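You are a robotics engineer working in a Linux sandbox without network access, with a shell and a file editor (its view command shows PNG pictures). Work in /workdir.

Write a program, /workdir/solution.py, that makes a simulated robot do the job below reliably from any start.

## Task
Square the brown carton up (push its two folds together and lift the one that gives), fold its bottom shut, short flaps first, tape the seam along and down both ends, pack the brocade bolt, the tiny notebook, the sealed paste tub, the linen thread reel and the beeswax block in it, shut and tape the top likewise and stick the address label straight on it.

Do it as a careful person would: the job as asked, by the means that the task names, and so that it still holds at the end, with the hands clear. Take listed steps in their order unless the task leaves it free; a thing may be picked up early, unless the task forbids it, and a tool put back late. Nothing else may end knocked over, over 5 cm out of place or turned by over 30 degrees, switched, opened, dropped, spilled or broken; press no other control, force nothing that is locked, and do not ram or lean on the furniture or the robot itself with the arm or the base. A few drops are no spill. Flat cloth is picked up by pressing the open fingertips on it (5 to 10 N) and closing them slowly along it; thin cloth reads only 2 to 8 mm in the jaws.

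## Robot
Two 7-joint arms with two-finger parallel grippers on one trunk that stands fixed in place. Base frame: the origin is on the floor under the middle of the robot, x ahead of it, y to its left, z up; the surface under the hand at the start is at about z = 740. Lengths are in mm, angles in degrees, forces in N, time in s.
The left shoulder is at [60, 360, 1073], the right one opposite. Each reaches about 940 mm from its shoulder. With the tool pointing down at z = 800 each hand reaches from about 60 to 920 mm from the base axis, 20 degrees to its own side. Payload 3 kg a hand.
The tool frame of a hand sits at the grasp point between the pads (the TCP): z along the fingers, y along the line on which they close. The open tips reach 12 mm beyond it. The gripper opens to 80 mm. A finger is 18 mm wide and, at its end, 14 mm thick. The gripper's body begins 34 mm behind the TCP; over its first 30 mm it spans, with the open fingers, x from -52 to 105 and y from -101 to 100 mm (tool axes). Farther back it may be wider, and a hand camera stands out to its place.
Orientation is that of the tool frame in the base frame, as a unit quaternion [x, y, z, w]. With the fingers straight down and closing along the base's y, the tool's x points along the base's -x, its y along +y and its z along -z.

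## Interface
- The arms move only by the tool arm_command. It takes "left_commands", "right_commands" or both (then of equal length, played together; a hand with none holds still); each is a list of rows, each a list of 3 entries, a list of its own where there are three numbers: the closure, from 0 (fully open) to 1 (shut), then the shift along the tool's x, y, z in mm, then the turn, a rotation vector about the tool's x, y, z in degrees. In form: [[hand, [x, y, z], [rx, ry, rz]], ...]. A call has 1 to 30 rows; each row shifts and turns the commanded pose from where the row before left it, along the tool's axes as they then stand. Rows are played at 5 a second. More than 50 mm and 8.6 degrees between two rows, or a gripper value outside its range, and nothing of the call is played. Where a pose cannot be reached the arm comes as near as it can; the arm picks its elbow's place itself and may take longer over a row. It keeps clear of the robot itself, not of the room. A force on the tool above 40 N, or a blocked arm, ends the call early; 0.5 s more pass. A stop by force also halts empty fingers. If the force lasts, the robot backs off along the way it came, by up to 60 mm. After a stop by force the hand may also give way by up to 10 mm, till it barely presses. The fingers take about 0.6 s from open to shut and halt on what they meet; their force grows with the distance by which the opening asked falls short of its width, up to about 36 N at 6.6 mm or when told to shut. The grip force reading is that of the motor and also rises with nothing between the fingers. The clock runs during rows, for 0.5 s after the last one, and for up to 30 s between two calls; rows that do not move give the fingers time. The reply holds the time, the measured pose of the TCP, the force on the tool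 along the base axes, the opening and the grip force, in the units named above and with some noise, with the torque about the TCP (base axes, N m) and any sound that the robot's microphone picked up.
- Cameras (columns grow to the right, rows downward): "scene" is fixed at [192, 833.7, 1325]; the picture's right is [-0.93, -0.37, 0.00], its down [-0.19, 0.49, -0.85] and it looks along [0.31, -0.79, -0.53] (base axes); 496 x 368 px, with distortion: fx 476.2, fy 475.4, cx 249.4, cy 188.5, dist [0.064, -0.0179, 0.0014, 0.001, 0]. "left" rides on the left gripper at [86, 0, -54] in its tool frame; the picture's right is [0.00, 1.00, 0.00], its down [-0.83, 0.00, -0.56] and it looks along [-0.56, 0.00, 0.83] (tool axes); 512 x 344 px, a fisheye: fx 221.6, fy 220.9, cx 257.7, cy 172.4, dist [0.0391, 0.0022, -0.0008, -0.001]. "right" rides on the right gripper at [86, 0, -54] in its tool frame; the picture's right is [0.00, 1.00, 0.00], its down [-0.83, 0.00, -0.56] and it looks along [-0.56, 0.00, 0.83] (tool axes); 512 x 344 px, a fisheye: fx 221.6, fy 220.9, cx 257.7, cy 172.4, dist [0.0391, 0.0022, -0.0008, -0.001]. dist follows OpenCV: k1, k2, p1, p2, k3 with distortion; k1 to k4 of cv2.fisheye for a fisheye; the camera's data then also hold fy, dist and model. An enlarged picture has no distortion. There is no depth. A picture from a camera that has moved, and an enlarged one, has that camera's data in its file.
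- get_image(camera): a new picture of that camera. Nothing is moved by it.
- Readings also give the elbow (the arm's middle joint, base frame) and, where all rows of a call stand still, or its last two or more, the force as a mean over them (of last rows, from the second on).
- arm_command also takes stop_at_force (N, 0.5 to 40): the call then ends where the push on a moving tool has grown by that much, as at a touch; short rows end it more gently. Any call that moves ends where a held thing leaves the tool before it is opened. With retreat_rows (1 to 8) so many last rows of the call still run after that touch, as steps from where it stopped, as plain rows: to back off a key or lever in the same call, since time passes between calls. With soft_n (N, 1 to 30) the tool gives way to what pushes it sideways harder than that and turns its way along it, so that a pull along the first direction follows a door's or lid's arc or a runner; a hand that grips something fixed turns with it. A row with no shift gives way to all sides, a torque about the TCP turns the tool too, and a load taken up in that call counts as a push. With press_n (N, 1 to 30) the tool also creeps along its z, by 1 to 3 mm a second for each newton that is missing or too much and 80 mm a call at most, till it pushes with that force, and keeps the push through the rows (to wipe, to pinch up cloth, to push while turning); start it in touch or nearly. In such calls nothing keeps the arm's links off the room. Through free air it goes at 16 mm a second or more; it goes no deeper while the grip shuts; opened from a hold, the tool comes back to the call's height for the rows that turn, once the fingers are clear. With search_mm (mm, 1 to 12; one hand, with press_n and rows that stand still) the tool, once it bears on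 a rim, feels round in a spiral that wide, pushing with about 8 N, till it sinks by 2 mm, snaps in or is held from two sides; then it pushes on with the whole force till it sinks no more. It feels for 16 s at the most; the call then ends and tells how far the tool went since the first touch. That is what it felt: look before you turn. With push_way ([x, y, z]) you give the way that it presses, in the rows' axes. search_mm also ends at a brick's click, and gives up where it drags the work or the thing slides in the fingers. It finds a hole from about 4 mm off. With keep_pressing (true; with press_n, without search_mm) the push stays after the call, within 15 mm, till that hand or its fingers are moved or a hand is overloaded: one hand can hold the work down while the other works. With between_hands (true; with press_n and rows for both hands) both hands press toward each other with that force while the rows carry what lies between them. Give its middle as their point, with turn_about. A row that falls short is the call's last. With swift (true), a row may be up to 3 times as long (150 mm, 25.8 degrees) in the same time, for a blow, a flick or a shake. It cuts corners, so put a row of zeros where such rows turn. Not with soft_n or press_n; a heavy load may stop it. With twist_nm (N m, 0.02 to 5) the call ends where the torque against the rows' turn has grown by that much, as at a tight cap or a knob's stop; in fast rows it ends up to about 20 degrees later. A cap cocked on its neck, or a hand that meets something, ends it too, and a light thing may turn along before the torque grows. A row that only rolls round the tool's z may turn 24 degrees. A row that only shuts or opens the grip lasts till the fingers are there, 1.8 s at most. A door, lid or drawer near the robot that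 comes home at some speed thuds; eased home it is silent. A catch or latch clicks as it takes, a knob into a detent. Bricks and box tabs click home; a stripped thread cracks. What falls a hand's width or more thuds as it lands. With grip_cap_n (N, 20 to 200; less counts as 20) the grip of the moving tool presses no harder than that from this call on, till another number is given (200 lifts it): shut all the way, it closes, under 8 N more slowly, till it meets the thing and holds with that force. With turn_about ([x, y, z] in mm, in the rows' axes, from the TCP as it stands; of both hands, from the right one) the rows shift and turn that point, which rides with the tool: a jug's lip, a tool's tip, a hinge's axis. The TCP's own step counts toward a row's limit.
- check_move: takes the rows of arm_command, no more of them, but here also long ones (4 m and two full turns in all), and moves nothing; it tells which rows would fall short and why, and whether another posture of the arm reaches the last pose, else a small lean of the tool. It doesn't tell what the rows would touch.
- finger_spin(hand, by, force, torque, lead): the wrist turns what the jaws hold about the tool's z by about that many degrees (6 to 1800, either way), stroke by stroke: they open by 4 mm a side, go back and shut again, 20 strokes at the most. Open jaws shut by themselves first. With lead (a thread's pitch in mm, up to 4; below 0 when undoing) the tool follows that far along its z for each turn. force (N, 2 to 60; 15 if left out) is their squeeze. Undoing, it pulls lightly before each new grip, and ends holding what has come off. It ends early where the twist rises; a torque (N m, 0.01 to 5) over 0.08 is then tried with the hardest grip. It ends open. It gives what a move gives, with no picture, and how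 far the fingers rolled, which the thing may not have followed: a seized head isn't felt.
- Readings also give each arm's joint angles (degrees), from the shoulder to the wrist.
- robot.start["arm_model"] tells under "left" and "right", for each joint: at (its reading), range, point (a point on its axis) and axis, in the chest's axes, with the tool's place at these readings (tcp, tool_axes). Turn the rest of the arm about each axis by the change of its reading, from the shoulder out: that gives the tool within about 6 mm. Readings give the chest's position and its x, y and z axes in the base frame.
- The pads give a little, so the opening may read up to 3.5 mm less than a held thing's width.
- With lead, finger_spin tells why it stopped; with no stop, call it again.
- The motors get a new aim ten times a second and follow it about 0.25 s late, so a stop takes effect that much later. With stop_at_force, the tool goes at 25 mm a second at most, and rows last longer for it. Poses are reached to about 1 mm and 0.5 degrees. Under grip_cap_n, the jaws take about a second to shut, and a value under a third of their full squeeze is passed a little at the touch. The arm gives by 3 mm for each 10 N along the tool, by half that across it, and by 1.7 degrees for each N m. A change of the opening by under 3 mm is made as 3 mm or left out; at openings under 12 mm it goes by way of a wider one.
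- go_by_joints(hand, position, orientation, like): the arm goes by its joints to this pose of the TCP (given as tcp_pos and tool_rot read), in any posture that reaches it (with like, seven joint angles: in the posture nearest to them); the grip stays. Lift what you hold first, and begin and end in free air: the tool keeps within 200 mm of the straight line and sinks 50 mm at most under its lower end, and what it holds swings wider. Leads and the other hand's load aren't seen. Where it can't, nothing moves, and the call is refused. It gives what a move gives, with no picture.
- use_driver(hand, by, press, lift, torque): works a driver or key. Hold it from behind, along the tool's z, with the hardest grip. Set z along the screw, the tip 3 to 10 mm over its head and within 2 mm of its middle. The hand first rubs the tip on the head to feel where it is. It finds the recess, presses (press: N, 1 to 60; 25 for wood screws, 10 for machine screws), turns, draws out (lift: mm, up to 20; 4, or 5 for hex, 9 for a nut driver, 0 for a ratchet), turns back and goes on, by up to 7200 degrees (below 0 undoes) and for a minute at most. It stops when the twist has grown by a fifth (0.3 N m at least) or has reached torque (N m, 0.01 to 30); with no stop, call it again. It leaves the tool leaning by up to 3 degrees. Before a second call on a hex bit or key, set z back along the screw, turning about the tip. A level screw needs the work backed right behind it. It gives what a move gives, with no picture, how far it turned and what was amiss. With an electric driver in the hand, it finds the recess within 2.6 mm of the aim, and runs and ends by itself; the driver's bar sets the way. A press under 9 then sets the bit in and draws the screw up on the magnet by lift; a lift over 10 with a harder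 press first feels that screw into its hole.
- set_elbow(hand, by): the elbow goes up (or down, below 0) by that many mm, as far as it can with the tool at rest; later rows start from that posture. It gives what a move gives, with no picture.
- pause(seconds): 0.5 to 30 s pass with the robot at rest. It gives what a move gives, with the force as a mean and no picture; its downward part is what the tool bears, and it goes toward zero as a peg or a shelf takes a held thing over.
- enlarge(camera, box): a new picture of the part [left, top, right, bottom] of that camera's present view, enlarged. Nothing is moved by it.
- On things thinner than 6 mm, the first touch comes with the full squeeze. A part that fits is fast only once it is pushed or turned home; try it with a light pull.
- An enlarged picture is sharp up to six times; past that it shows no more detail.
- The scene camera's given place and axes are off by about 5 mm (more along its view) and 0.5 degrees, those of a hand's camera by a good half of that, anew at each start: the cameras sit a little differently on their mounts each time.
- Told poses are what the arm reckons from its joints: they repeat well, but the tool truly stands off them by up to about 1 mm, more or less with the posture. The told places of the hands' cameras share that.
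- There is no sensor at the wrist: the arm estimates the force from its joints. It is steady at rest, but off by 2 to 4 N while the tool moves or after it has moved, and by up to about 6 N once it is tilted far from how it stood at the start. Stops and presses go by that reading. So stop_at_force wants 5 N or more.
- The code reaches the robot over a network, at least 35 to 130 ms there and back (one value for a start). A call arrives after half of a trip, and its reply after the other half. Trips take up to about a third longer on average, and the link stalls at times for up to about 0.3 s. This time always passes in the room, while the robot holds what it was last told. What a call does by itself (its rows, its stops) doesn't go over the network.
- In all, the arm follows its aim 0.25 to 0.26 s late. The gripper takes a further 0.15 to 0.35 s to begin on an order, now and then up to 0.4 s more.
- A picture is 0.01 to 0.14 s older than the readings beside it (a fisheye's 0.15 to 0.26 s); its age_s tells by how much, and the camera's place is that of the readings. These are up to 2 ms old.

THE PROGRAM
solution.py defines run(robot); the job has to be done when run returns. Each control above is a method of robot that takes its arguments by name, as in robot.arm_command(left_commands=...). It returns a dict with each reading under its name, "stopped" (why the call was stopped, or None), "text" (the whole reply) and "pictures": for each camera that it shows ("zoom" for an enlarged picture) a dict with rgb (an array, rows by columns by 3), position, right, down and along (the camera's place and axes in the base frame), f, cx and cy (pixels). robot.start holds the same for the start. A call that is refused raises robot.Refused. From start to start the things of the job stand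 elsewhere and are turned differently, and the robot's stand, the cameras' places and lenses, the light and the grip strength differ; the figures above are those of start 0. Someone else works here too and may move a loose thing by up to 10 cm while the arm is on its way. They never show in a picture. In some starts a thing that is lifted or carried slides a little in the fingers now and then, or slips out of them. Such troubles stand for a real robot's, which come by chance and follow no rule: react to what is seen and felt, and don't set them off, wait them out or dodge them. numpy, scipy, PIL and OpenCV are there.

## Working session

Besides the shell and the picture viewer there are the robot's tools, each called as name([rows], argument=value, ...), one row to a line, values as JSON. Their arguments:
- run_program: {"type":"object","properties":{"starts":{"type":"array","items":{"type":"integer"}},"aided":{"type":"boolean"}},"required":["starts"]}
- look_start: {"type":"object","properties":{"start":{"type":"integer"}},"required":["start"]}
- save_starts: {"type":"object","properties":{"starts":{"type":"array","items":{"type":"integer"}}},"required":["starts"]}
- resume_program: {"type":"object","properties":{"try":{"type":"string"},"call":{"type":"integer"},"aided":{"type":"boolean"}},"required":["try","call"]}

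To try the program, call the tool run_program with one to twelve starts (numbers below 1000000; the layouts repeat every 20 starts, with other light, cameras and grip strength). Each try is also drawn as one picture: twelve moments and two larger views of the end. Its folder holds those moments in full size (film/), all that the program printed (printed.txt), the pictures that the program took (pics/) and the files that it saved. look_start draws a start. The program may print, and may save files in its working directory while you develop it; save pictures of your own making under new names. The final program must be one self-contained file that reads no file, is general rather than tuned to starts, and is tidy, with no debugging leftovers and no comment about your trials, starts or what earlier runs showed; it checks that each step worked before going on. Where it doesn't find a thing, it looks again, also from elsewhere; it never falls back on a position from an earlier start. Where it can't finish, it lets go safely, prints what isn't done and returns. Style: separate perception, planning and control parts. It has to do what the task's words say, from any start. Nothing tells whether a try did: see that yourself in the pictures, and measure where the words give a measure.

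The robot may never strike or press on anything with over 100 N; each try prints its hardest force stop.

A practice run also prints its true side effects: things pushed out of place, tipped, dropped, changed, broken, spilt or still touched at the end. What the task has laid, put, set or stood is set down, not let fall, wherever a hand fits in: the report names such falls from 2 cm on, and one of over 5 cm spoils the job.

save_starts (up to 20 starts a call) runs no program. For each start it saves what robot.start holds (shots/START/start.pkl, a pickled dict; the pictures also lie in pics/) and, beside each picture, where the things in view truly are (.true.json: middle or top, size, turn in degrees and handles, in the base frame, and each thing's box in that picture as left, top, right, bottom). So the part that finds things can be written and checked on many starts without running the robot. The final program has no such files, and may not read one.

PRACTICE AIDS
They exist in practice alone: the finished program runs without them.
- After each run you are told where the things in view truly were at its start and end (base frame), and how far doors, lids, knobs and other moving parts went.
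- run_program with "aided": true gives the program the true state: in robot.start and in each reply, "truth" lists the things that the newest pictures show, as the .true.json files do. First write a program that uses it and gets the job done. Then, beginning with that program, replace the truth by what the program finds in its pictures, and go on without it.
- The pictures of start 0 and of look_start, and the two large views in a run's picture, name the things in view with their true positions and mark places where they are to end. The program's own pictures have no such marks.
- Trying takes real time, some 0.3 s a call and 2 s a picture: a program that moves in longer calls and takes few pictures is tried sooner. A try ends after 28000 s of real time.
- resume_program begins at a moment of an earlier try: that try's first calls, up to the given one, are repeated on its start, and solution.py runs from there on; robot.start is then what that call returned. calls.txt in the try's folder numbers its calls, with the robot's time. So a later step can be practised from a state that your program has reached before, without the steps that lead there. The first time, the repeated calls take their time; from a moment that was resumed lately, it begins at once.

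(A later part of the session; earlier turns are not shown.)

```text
truly, at the start (base frame, mm): brown carton middle [620.0, 74.0, 742.0], turned -71.0 degrees; brocade bolt middle [675.0, 309.0, 758.0], turned 97.0 degrees; brown carton inside top [577.0, 60.0, 818.0], turned -71.0 degrees; tiny notebook middle [622.0, 400.0, 755.0], turned 91.0 degrees; sealed paste tub middle [727.0, 408.0, 765.0], turned 95.0 degrees; linen thread reel middle [831.0, 422.0, 765.0], turned 95.0 degrees; beeswax block middle [814.0, 325.0, 756.0], turned 103.0 degrees; address label middle [630.0, -451.0, 821.0], turned -77.0 degrees; brown carton back bottom flap middle [584.0, -96.0, 751.0], turned to 0.0 degrees (shut 90.0, open 0.0); brown carton right bottom flap middle [599.0, -128.0, 744.0], turned to -0.0 degrees (shut 90.0, open 0.0); brown carton back wall middle [668.0, -67.0, 751.0], turned to 178.0 degrees (shut 90.0, open 0.0); brown carton front bottom flap middle [536.0, 45.0, 742.0], turned to 0.0 degrees (shut 90.0, open 0.0); brown carton left bottom flap middle [528.0, 80.0, 748.0], turned to 0.0 degrees (shut 90.0, open 0.0); red tape gun middle [605.0, -299.0, 775.0], turned 13.0 degrees; brown carton left wall middle [608.0, 108.0, 748.0], turned to 2.0 degrees (shut 90.0, open 0.0); brown carton back top flap middle [752.0, -39.0, 751.0], turned to 0.0 degrees (shut 90.0, open 0.0)
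truly, at the end (base frame, mm): brown carton middle [620.0, 74.0, 742.0], turned -71.0 degrees; brocade bolt middle [675.0, 309.0, 758.0], turned 97.0 degrees; brown carton inside top [577.0, 60.0, 818.0], turned -71.0 degrees; tiny notebook middle [622.0, 400.0, 755.0], turned 91.0 degrees; sealed paste tub middle [727.0, 408.0, 765.0], turned 95.0 degrees; linen thread reel middle [831.0, 422.0, 765.0], turned 95.0 degrees; beeswax block middle [814.0, 325.0, 756.0], turned 103.0 degrees; address label middle [630.0, -451.0, 821.0], turned -77.0 degrees; brown carton back bottom flap middle [584.0, -96.0, 751.0], turned to 0.0 degrees (shut 90.0, open 0.0); brown carton right bottom flap middle [599.0, -128.0, 744.0], turned to -0.0 degrees (shut 90.0, open 0.0); brown carton back wall middle [668.0, -67.0, 751.0], turned to 178.0 degrees (shut 90.0, open 0.0); red tape gun middle [605.0, -299.0, 775.0], turned 13.0 degrees; goods board middle [736.0, 359.0, 743.0], turned 95.0 degrees; brown carton right top flap middle [760.0, -73.0, 744.0], turned to -0.0 degrees (shut 90.0, open 0.0); brown carton back top flap middle [752.0, -39.0, 751.0], turned to 0.0 degrees (shut 90.0, open 0.0); brown carton front bottom flap middle [536.0, 45.0, 742.0], turned to 0.0 degrees (shut 90.0, open 0.0)
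truly, parts that move: brown carton back bottom flap turns from 90 (shut) to 0 (open) degrees: 0 at the start, 0 to 0 on the way, 0 at the end; brown carton right bottom flap turns from 90 (shut) to 0 (open) degrees: -0 at the start, -0 to -0 on the way, -0 at the end; brown carton back wall turns from 90 (shut) to 0 (open) degrees: 178 at the start, 178 to 178 on the way, 178 at the end; brown carton front bottom flap turns from 90 (shut) to 0 (open) degrees: 0 at the start, 0 to 0 on the way, 0 at the end; brown carton left bottom flap turns from 90 (shut) to 0 (open) degrees: 0 at the start, 0 to 0 on the way, 0 at the end; brown carton left wall turns from 90 (shut) to 0 (open) degrees: 2 at the start, 2 to 2 on the way, 2 at the end; brown carton back top flap turns from 90 (shut) to 0 (open) degrees: 0 at the start, 0 to 0 on the way, 0 at the end; brown carton left top flap turns from 90 (shut) to 0 (open) degrees: 0 at the start, 0 to 0 on the way, 0 at the end
real 59 s, began at 2326

start 117: the program ran to its end; ended at 29 s after 19 calls; force stops 0; side effects: none; picture: runs/051_start117/film.png
truly, at the start (base frame, mm): brown carton middle [500.0, 23.0, 742.0], turned -74.0 degrees; brocade bolt middle [589.0, 264.0, 758.0], turned 92.0 degrees; brown carton inside top [457.0, 11.0, 818.0], turned -74.0 degrees; tiny notebook middle [544.0, 359.0, 755.0], turned 86.0 degrees; sealed paste tub middle [649.0, 359.0, 765.0], turned 90.0 degrees; linen thread reel middle [754.0, 364.0, 765.0], turned 90.0 degrees; beeswax block middle [729.0, 269.0, 756.0], turned 98.0 degrees; address label middle [575.0, -508.0, 821.0], turned -78.0 degrees; goods board middle [654.0, 309.0, 743.0], turned 90.0 degrees; brown carton back wall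 middle [541.0, -121.0, 751.0], turned to 178.0 degrees (shut 90.0, open 0.0); brown carton right wall middle [551.0, -155.0, 744.0], turned to 2.0 degrees (shut 90.0, open 0.0); brown carton back top flap middle [627.0, -96.0, 751.0], turned to 0.0 degrees (shut 90.0, open 0.0); brown carton right top flap middle [633.0, -131.0, 744.0], turned to -0.0 degrees (shut 90.0, open 0.0); brown carton back bottom flap middle [456.0, -146.0, 751.0], turned to 0.0 degrees (shut 90.0, open 0.0); brown carton right bottom flap middle [469.0, -178.0, 744.0], turned to -0.0 degrees (shut 90.0, open 0.0); red tape gun middle [554.0, -356.0, 775.0], turned 12.0 degrees
truly, at the end (base frame, mm): brown carton middle [500.0, 23.0, 742.0], turned -74.0 degrees; brocade bolt middle [589.0, 264.0, 758.0], turned 92.0 degrees; brown carton inside top [457.0, 11.0, 818.0], turned -74.0 degrees; tiny notebook middle [544.0, 359.0, 755.0], turned 86.0 degrees; sealed paste tub middle [649.0, 359.0, 765.0], turned 90.0 degrees; linen thread reel middle [754.0, 364.0, 765.0], turned 90.0 degrees; beeswax block middle [729.0, 269.0, 756.0], turned 98.0 degrees; address label middle [575.0, -508.0, 821.0], turned -78.0 degrees; brown carton back bottom flap middle [456.0, -146.0, 751.0], turned to 0.0 degrees (shut 90.0, open 0.0); brown carton right bottom flap middle [469.0, -178.0, 744.0], turned to -0.0 degrees (shut 90.0, open 0.0); brown carton back wall middle [541.0, -121.0, 751.0], turned to 178.0 degrees (shut 90.0, open 0.0); brown carton right wall middle [551.0, -155.0, 744.0], turned to 2.0 degrees (shut 90.0, open 0.0); goods board middle [654.0, 309.0, 743.0], turned 90.0 degrees; red tape gun middle [554.0, -356.0, 775.0], turned 12.0 degrees; brown carton right top flap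 middle [633.0, -131.0, 744.0], turned to -0.0 degrees (shut 90.0, open 0.0); brown carton back top flap middle [627.0, -96.0, 751.0], turned to 0.0 degrees (shut 90.0, open 0.0)
truly, parts that move: brown carton back wall turns from 90 (shut) to 0 (open) degrees: 178 at the start, 178 to 178 on the way, 178 at the end; brown carton right wall turns from 90 (shut) to 0 (open) degrees: 2 at the start, 2 to 2 on the way, 2 at the end; brown carton back top flap turns from 90 (shut) to 0 (open) degrees: 0 at the start, 0 to 0 on the way, 0 at the end; brown carton right top flap turns from 90 (shut) to 0 (open) degrees: -0 at the start, -0 to -0 on the way, -0 at the end; brown carton back bottom flap turns from 90 (shut) to 0 (open) degrees: 0 at the start, 0 to 0 on the way, 0 at the end; brown carton right bottom flap turns from 90 (shut) to 0 (open) degrees: -0 at the start, -0 to -0 on the way, -0 at the end; brown carton left wall turns from 90 (shut) to 0 (open) degrees: 2 at the start, 2 to 2 on the way, 2 at the end; brown carton left top flap turns from 90 (shut) to 0 (open) degrees: 0 at the start, 0 to 0 on the way, 0 at the end
real 62 s, began at 2352

start 119: the program ran to its end; ended at 30 s after 19 calls; force stops 0; side effects: none; picture: runs/051_start119/film.png
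truly, at the start (base frame, mm): brown carton middle [502.0, 87.0, 742.0], turned -100.0 degrees; brocade bolt middle [621.0, 436.0, 758.0], turned -103.0 degrees; brown carton inside top [458.0, 95.0, 818.0], turned -100.0 degrees; tiny notebook middle [639.0, 332.0, 755.0], turned -109.0 degrees; sealed paste tub middle [538.0, 360.0, 765.0], turned -105.0 degrees; linen thread reel middle [436.0, 383.0, 765.0], turned -105.0 degrees; beeswax block middle [485.0, 468.0, 756.0], turned -97.0 degrees; address label middle [500.0, -435.0, 821.0], turned -93.0 degrees; carton leaflet middle [838.0, -99.0, 873.0], turned -95.0 degrees; goods board middle [547.0, 410.0, 743.0], turned -105.0 degrees; brown carton back top flap middle [563.0, -76.0, 751.0], turned to 0.0 degrees (shut 90.0, open 0.0); brown carton front top flap middle [589.0, 71.0, 742.0], turned to 0.0 degrees (shut 90.0, open 0.0); brown carton left top flap middle [592.0, 106.0, 748.0], turned to 0.0 degrees (shut 90.0, open 0.0); brown carton back wall middle [475.0, -61.0, 751.0], turned to 178.0 degrees (shut 90.0, open 0.0); brown carton left wall middle [508.0, 121.0, 748.0], turned to 2.0 degrees (shut 90.0, open 0.0); red tape gun middle [519.0, -283.0, 775.0], turned -3.0 degrees
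truly, at the end (base frame, mm): brown carton middle [502.0, 87.0, 742.0], turned -100.0 degrees; brocade bolt middle [621.0, 436.0, 758.0], turned -103.0 degrees; brown carton inside top [458.0, 95.0, 818.0], turned -100.0 degrees; tiny notebook middle [639.0, 332.0, 755.0], turned -109.0 degrees; sealed paste tub middle [538.0, 360.0, 765.0], turned -105.0 degrees; linen thread reel middle [436.0, 383.0, 765.0], turned -105.0 degrees; beeswax block middle [485.0, 468.0, 756.0], turned -97.0 degrees; address label middle [500.0, -435.0, 821.0], turned -93.0 degrees; brown carton back wall middle [475.0, -61.0, 751.0], turned to 178.0 degrees (shut 90.0, open 0.0); brown carton right bottom flap middle [386.0, -80.0, 744.0], turned to -0.0 degrees (shut 90.0, open 0.0); brown carton back bottom flap middle [388.0, -45.0, 751.0], turned to 0.0 degrees (shut 90.0, open 0.0); goods board middle [547.0, 410.0, 743.0], turned -105.0 degrees; brown carton back top flap middle [563.0, -76.0, 751.0], turned to 0.0 degrees (shut 90.0, open 0.0); red tape gun middle [519.0, -283.0, 775.0], turned -3.0 degrees; brown carton front bottom flap middle [414.0, 102.0, 742.0], turned to 0.0 degrees (shut 90.0, open 0.0); taping board middle [516.0, -358.0, 743.0], turned -93.0 degrees
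truly, parts that move: brown carton back top flap turns from 90 (shut) to 0 (open) degrees: 0 at the start, 0 to 0 on the way, 0 at the end; brown carton front top flap turns from 90 (shut) to 0 (open) degrees: 0 at the start, 0 to 0 on the way, 0 at the end; brown carton left top flap turns from 90 (shut) to 0 (open) degrees: 0 at the start, 0 to 0 on the way, 0 at the end; brown carton back wall turns from 90 (shut) to 0 (open) degrees: 178 at the start, 178 to 178 on the way, 178 at the end; brown carton left wall turns from 90 (shut) to 0 (open) degrees: 2 at the start, 2 to 2 on the way, 2 at the end; brown carton left bottom flap turns from 90 (shut) to 0 (open) degrees: 0 at the start, 0 to 0 on the way, 0 at the end; brown carton front bottom flap turns from 90 (shut) to 0 (open) degrees: 0 at the start, 0 to 0 on the way, 0 at the end; brown carton back bottom flap turns from 90 (shut) to 0 (open) degrees: 0 at the start, 0 to 0 on the way, 0 at the end
real 63 s, began at 2350
```

```bash
cd /workdir; ls; wc -l dev/*.py tools/*.py; cat mk.sh
```

```text
__pycache__
dev
mk.sh
pics
runs
shots
solution.py
start0
tools
   21 dev/e1.py
   38 dev/e10.py
   24 dev/e11.py
    8 dev/e12.py
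   20 dev/e13.py
    8 dev/e14.py
   14 dev/e15.py
   19 dev/e16.py
    8 dev/e17.py
   15 dev/e18.py
   24 dev/e19.py
   12 dev/e2.py
   18 dev/e20.py
   11 dev/e21.py
   10 dev/e22.py
    8 dev/e23.py
   14 dev/e24.py
   24 dev/e25.py
   13 dev/e26.py
   24 dev/e27.py
   17 dev/e28.py
   27 dev/e29.py
   16 dev/e3.py
   43 dev/e30.py
   18 dev/e31.py
   25 dev/e4.py
   34 dev/e5.py
   20 dev/e6.py
   33 dev/e7.py
   21 dev/e8.py
   40 dev/e9.py
   37 dev/kin.py
  168 dev/lib.py
   51 dev/sq.py
   18 dev/tp.py
    8 tools/dump.py
   46 tools/geo.py
   25 tools/maps.py
   15 tools/mont.py
    9 tools/ortho20.py
   21 tools/reach1.py
   15 tools/reach2.py
   11 tools/reach3.py
 1051 total
#!/usr/bin/env python3
import sys,pickle,glob
src=open('/workdir/dev/lib.py').read(); a=sys.argv[1:]
if a[0]=='-r':
    d=glob.glob('/workdir/runs/'+(a[1] if '_' in a[1] else '%03d_*'%int(a[1])))[0]; n=int(a[2]); a=a[3:]
    log=pickle.load(open(d+'/state.pkl','rb')); log={k:v for k,v in log.items() if k<=n}
    src=src.replace('RESUME=None#R','RESUME=(%d,%r)'%(n,pickle.dumps(log))); print('resume',d,n)
open('/workdir/solution.py','w').write(src+''.join(open(f).read() for f in a))
```

```bash
cd /workdir; cat dev/lib.py dev/kin.py dev/sq.py dev/tp.py
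```

```text
import math, time, pickle
import numpy as np
import cv2
from scipy.spatial.transform import Rotation as Rot

def rv(axis, deg):
    a=np.asarray(axis,float); return Rot.from_rotvec(a/np.linalg.norm(a)*math.radians(deg)).as_matrix()
def rz(d): return rv([0,0,1],d)
def ry(d): return rv([0,1,0],d)
def rx(d): return rv([1,0,0],d)
def V(*a): return np.array(a,float)
def unit(v): v=np.asarray(v,float); return v/np.linalg.norm(v)
DOWN=np.diag([-1.,1.,-1.])
def T(p,R=np.eye(3)):
    M=np.eye(4); M[:3,:3]=R; M[:3,3]=p; return M
def inv(M):
    R=M[:3,:3]; return T(-R.T@M[:3,3],R.T)
def ap(M,p): return np.asarray(p,float)@M[:3,:3].T+M[:3,3]
def frame(z,x=None,y=None):
    z=unit(z)
    if x is not None:
        x=unit(np.asarray(x,float)-z*np.dot(x,z)); y=np.cross(z,x)
    else:
        y=unit(np.asarray(y,float)-z*np.dot(y,z)); x=np.cross(y,z)
    return np.column_stack([x,y,z])
def rvec(R): return np.degrees(Rot.from_matrix(R).as_rotvec())
def lerp(A,B,s):
    return T(A[:3,3]+(B[:3,3]-A[:3,3])*s, A[:3,:3]@Rot.from_rotvec(np.radians(rvec(A[:3,:3].T@B[:3,:3]))*s).as_matrix())
def nsteps(A,B,mm,deg):
    return max(1,math.ceil(np.linalg.norm(B[:3,3]-A[:3,3])/mm-1e-6),math.ceil(np.linalg.norm(rvec(A[:3,:3].T@B[:3,:3]))/deg-1e-6))
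np.set_printoptions(precision=1,suppress=True,linewidth=200)
H=('left','right')
RESUME=None#R
def sample(way,mm,deg,land=8,acc=14):
    ws=list(way.values()); m=len(ws[0])-1
    D=[np.array([w[i+1][:3,3]-w[i][:3,3] for w in ws]) for i in range(m)]
    L=[max(np.linalg.norm(D[i],axis=1).max(),max(np.linalg.norm(rvec(w[i][:3,:3].T@w[i+1][:3,:3])) for w in ws)*mm/deg,1e-3) for i in range(m)]
    v=[acc]+[min(mm,acc/max(1e-3,np.linalg.norm(D[i+1]/L[i+1]-D[i]/L[i],axis=1).max())) for i in range(m-1)]+[land]
    for i in range(m-1,0,-1): v[i]=min(v[i],math.sqrt(v[i+1]**2+2*acc*L[i]))
    out={h:[] for h in way}
    for i in range(m):
        x=np.linspace(0,L[i],41); c=(x[1:]+x[:-1])/2
        sp=np.minimum(mm,np.minimum(np.sqrt(v[i]**2+2*acc*c),np.sqrt((v[i+1]*.5)**2+2*acc*.6*(L[i]-c)) if i==m-1 else np.sqrt(v[i+1]**2+2*acc*(L[i]-c))))
        t=np.concatenate([[0],np.cumsum(np.diff(x)/sp)]); n=max(1,math.ceil(t[-1]-1e-3))
        for f in np.interp(np.arange(1,n+1)/n*t[-1],t,x)/L[i]:
            for h,w in way.items(): out[h].append(lerp(w[i],w[i+1],f))
    return out
class Bot:
    def __init__(s,robot):
        s.r=robot; s.last=robot.start; s.truth={}; s.cmd={}; s.grip={}; s.n=0
        s.note(robot.start)
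        for h in H:
            s.cmd[h]=s.pose(h); o=s.last[h+'_opening']
            s.grip[h]=0.0 if o>78 else 1.0
        s.strict=True; s.log={}; s.mem={}; s.t0=time.time()
        if RESUME:
            s.n,s.log=RESUME[0],pickle.loads(RESUME[1]); cmd,grip,mem=s.log[s.n]
            s.cmd={h:np.array(v) for h,v in cmd.items()}; s.grip=dict(grip); s.mem=pickle.loads(mem)
            for t in s.truth.values(): t['n']=s.n
    def keep(s):
        s.log[s.n]=({h:v.tolist() for h,v in s.cmd.items()},dict(s.grip),pickle.dumps(s.mem))
    def note(s,r):
        if 'left_tcp_pos' in r: s.last=r
        if 'truth' in r:
            tr=r['truth']
            if isinstance(tr,dict): tr=tr.get('things',tr)
            for t in tr:
                t=dict(t); t['n']=getattr(s,'n',0); s.truth[t['name']]=t
        return r
    def call(s,name,**k):
        s.n+=1
        return s.note(getattr(s.r,name)(**k))
    def pose(s,h): return T(s.last[h+'_tcp_pos'],Rot.from_quat(s.last[h+'_tool_rot']).as_matrix())
    def force(s,h): return np.array(s.last[h+'_force'])
    def show(s,tag=''):
        o='#%d %s t=%.0f'%(s.n,tag,s.last['clock'])
        for h in H:
            o+=' |%s e(%.0f %.0f %.0f) F(%.0f %.0f %.0f) o%.1f'%(h[0].upper(),*(s.pose(h)[:3,3]-s.cmd[h][:3,3]),*s.force(h),s.last[h+'_opening'])
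            if h in getattr(s,'torq',''): o+=' M(%.2f %.2f %.2f) r(%.1f %.1f %.1f)'%(*s.last[h+'_torque'],*rvec(s.pose(h)[:3,:3]@s.cmd[h][:3,:3].T))
        if s.last.get('stopped'): o+=' STOP:'+str(s.last['stopped'])
        print(o+s.odd())
    def odd(s):
        o=[l for l in s.last['text'].split('\n') if l.strip() and l.split(':')[0] not in s.last or l.lower().startswith(('sound','heard'))]
        o=[l for l in o if not l.startswith(('truth','pictures','Picture'))]
        return (' >> '+' / '.join(o)[:330]) if o else ''
    def play(s,left=None,right=None,gl=None,gr=None,tag='',quiet=False,**opt):
        paths={h:list(p) for h,p in (('left',left),('right',right)) if p is not None}
        n=max(len(p) for p in paths.values())
        g={'left':gl,'right':gr}
        for h in paths:
            paths[h]+= [paths[h][-1]]*(n-len(paths[h]))
            if g[h] is None: g[h]=s.grip[h]
            if np.isscalar(g[h]): g[h]=[g[h]]*n
        for i in range(0,n,30):
            k={}; s.keep()
            for h,p in paths.items():
                rows=[]; A=s.cmd[h]
                for j in range(i,min(n,i+30)):
                    D=inv(A)@p[j]; rows.append([float(g[h][j]),D[:3,3].tolist(),rvec(D[:3,:3]).tolist()]); A=p[j]
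                k[h+'_commands']=rows; s.cmd[h]=A; s.grip[h]=float(rows[-1][0])
            r=s.call('arm_command',**k,**opt)
            off=[h for h in paths if np.linalg.norm(s.pose(h)[:3,3]-s.cmd[h][:3,3])>5+.5*np.linalg.norm(s.force(h)) and not opt and not r['stopped']]
            if not quiet or r['stopped'] or off or s.odd(): s.show(tag)
            for h in off: print('   short',h,np.round(r[h+'_joint angles'])); s.cmd[h]=s.pose(h)
            if s.strict and (off or r['stopped'] and 'stop_at_force' not in opt): raise SystemExit
            if r['stopped'] or 'press_n' in opt or 'soft_n' in opt:
                for h in paths: s.cmd[h]=s.pose(h)
                if r['stopped']: return r
        return r
    def go(s,left=None,right=None,mm=45,deg=8,hold=0,land=8,**k):
        way={h:(w if isinstance(w,list) else [w]) for h,w in (('left',left),('right',right)) if w is not None}
        m=max(len(w) for w in way.values())
        for h in way: way[h]=[s.cmd[h]]+way[h]+[way[h][-1]]*(m-len(way[h]))
        out=sample(way,mm,deg,land)
        for h in out: out[h]+=[out[h][-1]]*hold
        return s.play(**out,**k)
    def joints(s,h,P,like=None):
        s.keep()
        if like is None:
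            A=Arm(s.r.start,h); like=A.follow(V(0,10,0,120,0,70,0),[P])[0]
        r=s.call('go_by_joints',hand=h,position=P[:3,3].tolist(),orientation=Rot.from_matrix(P[:3,:3]).as_quat().tolist(),like=[float(a) for a in like])
        s.cmd[h]=P; s.show('joints'); print('   ',np.round(like),np.round(r[h+'_joint angles'])); return r
    def jaw(s,h,mm,rows=1,**k):
        return s.play(**{h:[s.cmd[h]]*rows,'g'+h[0]:min(1,max(0,1-mm/80))},**k)
    def pic(s,c): s.keep(); return s.call('get_image',camera=c)['pictures'][c]
    def zoom(s,c,box): s.keep(); return s.call('enlarge',camera=c,box=[int(b) for b in box])['pictures']['zoom']
    def pause(s,t,tag=''):
        s.keep(); r=s.call('pause',seconds=t); s.show(tag); return r
    def angles(s):
        c=s.truth.get('brown carton',{})
        print('     ',' '.join('%s=%.0f%s'%(''.join(w[0] for w in n.split()[2:4]),t['now'],'' if t['n']>=s.n else '?') for n,t in sorted(s.truth.items()) if 'moves' in t and n[13:] not in ('back wall',)), c.get('centre'),c.get('yaw'),c.get('tilt'))
def project(c,P):
    d=np.asarray(P,float)-c['position']; x,y,z=d@c['right'],d@c['down'],d@c['along']
    k=c.get('dist'); m=c.get('model')
    if m=='fisheye':
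        r=np.hypot(x,y)+1e-9; th=np.arctan2(r,z); td=th*(1+k[0]*th**2+k[1]*th**4+k[2]*th**6+k[3]*th**8); a,b=x/r*td,y/r*td
    else:
        a,b=x/z,y/z
        if k is not None:
            r2=a*a+b*b; g=1+k[0]*r2+k[1]*r2**2+k[4]*r2**3
            a,b=a*g+2*k[2]*a*b+k[3]*(r2+2*a*a), b*g+k[2]*(r2+2*b*b)+2*k[3]*a*b
    return np.stack([c['f']*a+c['cx'],c.get('fy',c['f'])*b+c['cy']],-1)
def zoom_at(b,cam,P,half):
    c=b.pic(cam) if cam!='scene' or not hasattr(b,'scene') else b.scene
    if cam=='scene': b.scene=c
    u,v=project(c,P); r=half*c['f']/np.linalg.norm(np.asarray(P)-c['position'])
    hh,ww=c['rgb'].shape[:2]
    return b.zoom(cam,[max(0,u-r),max(0,v-r*.7),min(ww,u+r),min(hh,v+r*.7)])
CAM=T([86,0,-54],np.column_stack([[0,1,0],[-0.8278,0,-0.561],[-0.561,0,0.8278]]))
def look_pose(target,dist,direction,xhint,off=15):
    """tool pose whose camera sees target along direction, `off` degrees above the picture's middle"""
    d=unit(direction); R=frame(d,x=xhint)@ry(34.1-off)
    return T(np.asarray(target)-d*dist-R@CAM[:3,3],R)
def carton_frame(b):
    t=b.truth['brown carton']; return T([t['centre'][0],t['centre'][1],740],rz(t['yaw']))

def at(F,p,R,pt=(0,0,0)):
    """pose with tool point pt at p and orientation R, both in frame F"""
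    return F@T(np.asarray(p,float)-R@np.asarray(pt,float),R)
def sind(a): return math.sin(math.radians(a))
def cosd(a): return math.cos(math.radians(a))
def run(robot):
    b=Bot(robot)
    try: main(b)
    except SystemExit: pass
    except Exception:
        import traceback; print(traceback.format_exc()[-900:])
    b.keep(); pickle.dump(b.log,open('state.pkl','wb')); print('real %.0f s, began at %.0f'%(time.time()-b.t0,b.t0%10000))

class Arm:
    def __init__(s,start,h):
        m=start['arm_model'][h]; C=T(start['chest position'],np.array(start['chest axes']).T)
        s.q0=np.array(m['at']); s.lo,s.hi=np.array(m['range']).T
        s.p=ap(C,m['point']); s.a=np.array(m['axis'])@C[:3,:3].T; s.a/=np.linalg.norm(s.a,axis=1)[:,None]
        R=Rot.from_matrix(np.array(m['tool_axes']).T).as_matrix()
        s.T0=C@T(m['tcp'],R)
        s.K=np.array([[[0,-a[2],a[1]],[a[2],0,-a[0]],[-a[1],a[0],0]] for a in s.a]); s.K2=s.K@s.K
    def fk(s,q):
        d=np.radians(q-s.q0); Rs=np.eye(3)+np.sin(d)[:,None,None]*s.K+(1-np.cos(d))[:,None,None]*s.K2
        R=np.eye(3); t=np.zeros(3); P=np.zeros((7,3)); A=np.zeros((7,3))
        for i in range(7):
            P[i]=R@s.p[i]+t; A[i]=R@s.a[i]; t=t+R@(s.p[i]-Rs[i]@s.p[i]); R=R@Rs[i]
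        return T(t,R)@s.T0,P,A
    def ik(s,G,q,it=25,pull=.05):
        q=np.array(q,float); mid=(s.lo+s.hi)/2; half=(s.hi-s.lo)/2
        for k in range(it):
            M,P,A=s.fk(q)
            e=np.concatenate([(G[:3,3]-M[:3,3])/300,Rot.from_matrix(G[:3,:3]@M[:3,:3].T).as_rotvec()])
            if k>3 and np.abs(e).max()<1e-3: break
            J=np.vstack([np.cross(A,M[:3,3]-P).T/300,A.T])
            x=(q-mid)/half; w=1/(1+ (np.abs(x)/.9)**12*3)
            Jw=J*w; Ji=(Jw.T@np.linalg.inv(Jw@Jw.T+1e-4*np.eye(6)))*w[:,None]
            n=-pull*x**5*(k<3)*3; dq=Ji@(e-J@n)+n
            q=np.clip(q+np.degrees(dq/max(1,np.abs(dq).max()/.25)),s.lo,s.hi)
        M,P,A=s.fk(q)
        return q,np.linalg.norm(G[:3,3]-M[:3,3])+5*np.linalg.norm(rvec(G[:3,:3]@M[:3,:3].T))
    def follow(s,q,way):
        """worst error and least margin to the joint limits along poses"""
        A=s.fk(np.array(q,float))[0]; err=0; mar=(999,0)
        for B in way:
            n=nsteps(A,B,50,10)
            for i in range(1,n+1):
                q,e=s.ik(lerp(A,B,i/n),q); err=max(err,e); m=np.minimum(q-s.lo,s.hi-q); mar=min(mar,(m.min(),int(m.argmin())+1))
            A=B
        return q,err,mar
import os
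START=int(os.getcwd().split('start')[-1])
RL=frame([0,0,-1],x=[-1,0,0]); RR=frame([0,0,-1],x=[1,0,0]); RD=frame([0,0,-1],x=[0,-1,0])
def wall(b): return max((t for n,t in b.truth.items() if n in('brown carton left wall','brown carton right wall')),key=lambda t:t['n'])['now']
def square(b,over=130,mid=70):
    C=carton_frame(b)
    def L(d,z=1.5): return at(C,[-110+d,0,z+3],RL,[-9,0,9])
    def Rr(a,d,dz=2.5):
        P=V(110+150*cosd(a)+3*sind(a),0,3+150*sind(a)-3*cosd(a)); dg=unit(P-V(-110,0,0))
        return at(C,P-d*dg+V(0,0,dz),RR,[-9,0,9])
    b.go(left=[L(-15,100),L(-8,4),L(-3)],right=[Rr(2,-15,100),Rr(2,-8,5),Rr(2,-3)],gl=1,gr=1,hold=1,quiet=True)
    b.go(left=[L(d) for d in (2.5,2.5,11,11,7,5,4,4,4)],right=[Rr(a,d) for a,d in ((2,2.5),(5.5,2.5),(5.5,11),(11,11),(16,7),(20,5),(26,4),(32,4),(38,4))],mm=8,quiet=True)
    if wall(b)<10: print('not open'); return None
    b.go(left=L(0),right=[Rr(a,d) for a,d in ((28,2),(18,0),(12,-8))],quiet=True)
    a0=wall(b)
    def Lb(a):
        p=ry(-max(0,a-49))@V(43,0,54.5)-V(43,0,54.5); return L(p[0],1.5+p[2])
    def Vh(a,d,dz): return at(C,[110+150*cosd(a)+3*sind(a)-d,0,6+150*sind(a)+dz],ry(12)@RD,[0,-40,-5])
    b.go(right=[Vh(a0,-8,70),Vh(a0,-8,3)],gr=0,quiet=True)
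    A=list(range(20,101,5))
    b.go(left=[L(0)]+[Lb(a) for a in A],right=[Vh(a0,2,3)]+[Vh(a,2,np.interp(a,[40,60],[3,-1])) for a in A],hold=1); b.angles()
    if wall(b)<90: return None
    def O(a): return Vh(a,2,-1)
    b.go(left=[T(C[:3,0]*-25+V(0,0,25))@b.cmd['left'],at(C,[-330,0,250],RL)],quiet=True)
    b.go(right=[O(a) for a in range(105,over+1,5)],hold=25,quiet=True)
    b.go(right=[O(a) for a in range(over-5,89,-5)]+[T(C[:3,0]*30+V(0,0,8))@O(90),T(C[:3,0]*60+V(0,0,60))@O(90)],hold=2,mm=25,quiet=True); b.pic('scene'); b.angles()
    return C
def gun_frame(b):
    t=b.truth['red tape gun']; return T([t['centre'][0],t['centre'][1],775],rz(t['yaw']))
def roll(b,F0,h0,F1,h1,lift,off,psi,gap=30,tilt=75,sq=4):
    """F: table frames under the box centre (x along length); h centre heights; top goes toward +y"""
    def B(s,dz=0): return lerp(F0,F1,s)@T([0,0,h0+(h1-h0)*s+dz],rx(-90*s))
    def hand(side,k,d,up=0):
        return T([0,0,up])@at(k,[side*(113-d),off[0],off[1]],rx(psi)@ry(tilt*side)@(RL if side>0 else RR),[9,0,12])
    def both(ks): return dict(left=[hand(-1,*k) for k in ks],right=[hand(1,*k) for k in ks])
    g=1-gap/80
    b.go(**{h:[at(F0,[side*230,0,310],ry(45*side)@RD),hand(side,B(0),-60,130),hand(side,B(0),-28)] for h,side in zip(H,(-1,1))},gl=g,gr=g,hold=1,quiet=True)
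    b.go(**both([(B(0),sq)]),mm=10,hold=2); b.pic('scene'); b.angles()
    b.go(**both([(B(0,lift*.5),sq),(B(.3,lift),sq),(B(.7,lift*.7),sq),(B(1,20),sq)]),hold=1,mm=30,deg=7); b.pic('scene'); b.angles()
    b.go(**both([(B(1,0),sq)]),mm=20,hold=1)
    b.go(**both([(B(1),-15,0),(B(1),-60,20),(B(1),-100,150)]),quiet=True); b.pic('scene'); b.angles()
    b.go(**{h:[at(F1,[side*230,0,330],ry(45*side)@RD)] for h,side in zip(H,(-1,1))},quiet=True)
def short_flaps(b,S,rim):
    def hand(side,x,h): return at(S,[side*x,-15,rim+h],RD,[0,0,12])
    def both(w): return dict(left=[hand(-1,*p) for p in w],right=[hand(1,*p) for p in w])
    b.go(**both([(195,110),(185,52)]),gl=0,gr=0,hold=1,quiet=True)
    b.go(**both([(165,52),(135,48),(119,35)]),mm=12,hold=1); b.pic('scene'); b.angles()
    for h in (5,-10,-20,-28):
        b.go(**both([(119,h)]),mm=12,hold=2); b.angles()
        if b.force('left')[2]>24: break
    b.go(**both([(119,110)]),mm=25,hold=1,quiet=True); b.pic('scene'); b.angles()
GRIP=T([-36,-18,12],DOWN); ROLLER=V(141,-50.5,0)
def gun_hand(B,x,z,p,y=0):
    R=np.column_stack([[-sind(p),0,-cosd(p)],[cosd(p),0,-sind(p)],[0,-1,0]])
    return at(B,[x,y,z],R,ROLLER)@GRIP
def yaw_box(b,S,B,rim):
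    def G(F,dz): return at(F,[0,-76.5,rim+58+dz],RR)
    b.go(left=at(S,[-330,0,rim+160],RD),right=[G(S,80),G(S,0)],gr=.55,quiet=True); b.jaw('right',0,rows=1,quiet=True)
    b.go(right=[G(S,12)]+[G(lerp(S,B,s),12) for s in np.linspace(.1,1,10)]+[G(B,0)],deg=7,hold=1,quiet=True)
    b.jaw('right',30,quiet=True); b.go(right=G(B,60),quiet=True)
def long_flaps(b,B,rim):
    def lh(side,y,h): return at(B,[0,side*y,rim+h],rx(-20*side)@frame([0,0,-1],x=[0,side,0]),[-9,0,12])
    def both(w): return dict(left=[lh(1,*p) for p in w],right=[lh(-1,*p) for p in w])
    b.go(**both([(130,130),(95,58)]),gl=0,gr=0,quiet=True)
    b.go(**both([(62,56),(52,50),(44,36),(42,15)]),mm=12,hold=1); b.angles()
    for h in (8,3):
        b.go(**both([(42,h)]),mm=10,hold=2); b.angles()
    b.pause(5)
    b.go(**both([(42,60),(110,130)]),mm=20,quiet=True); b.pic('scene'); b.angles()
```

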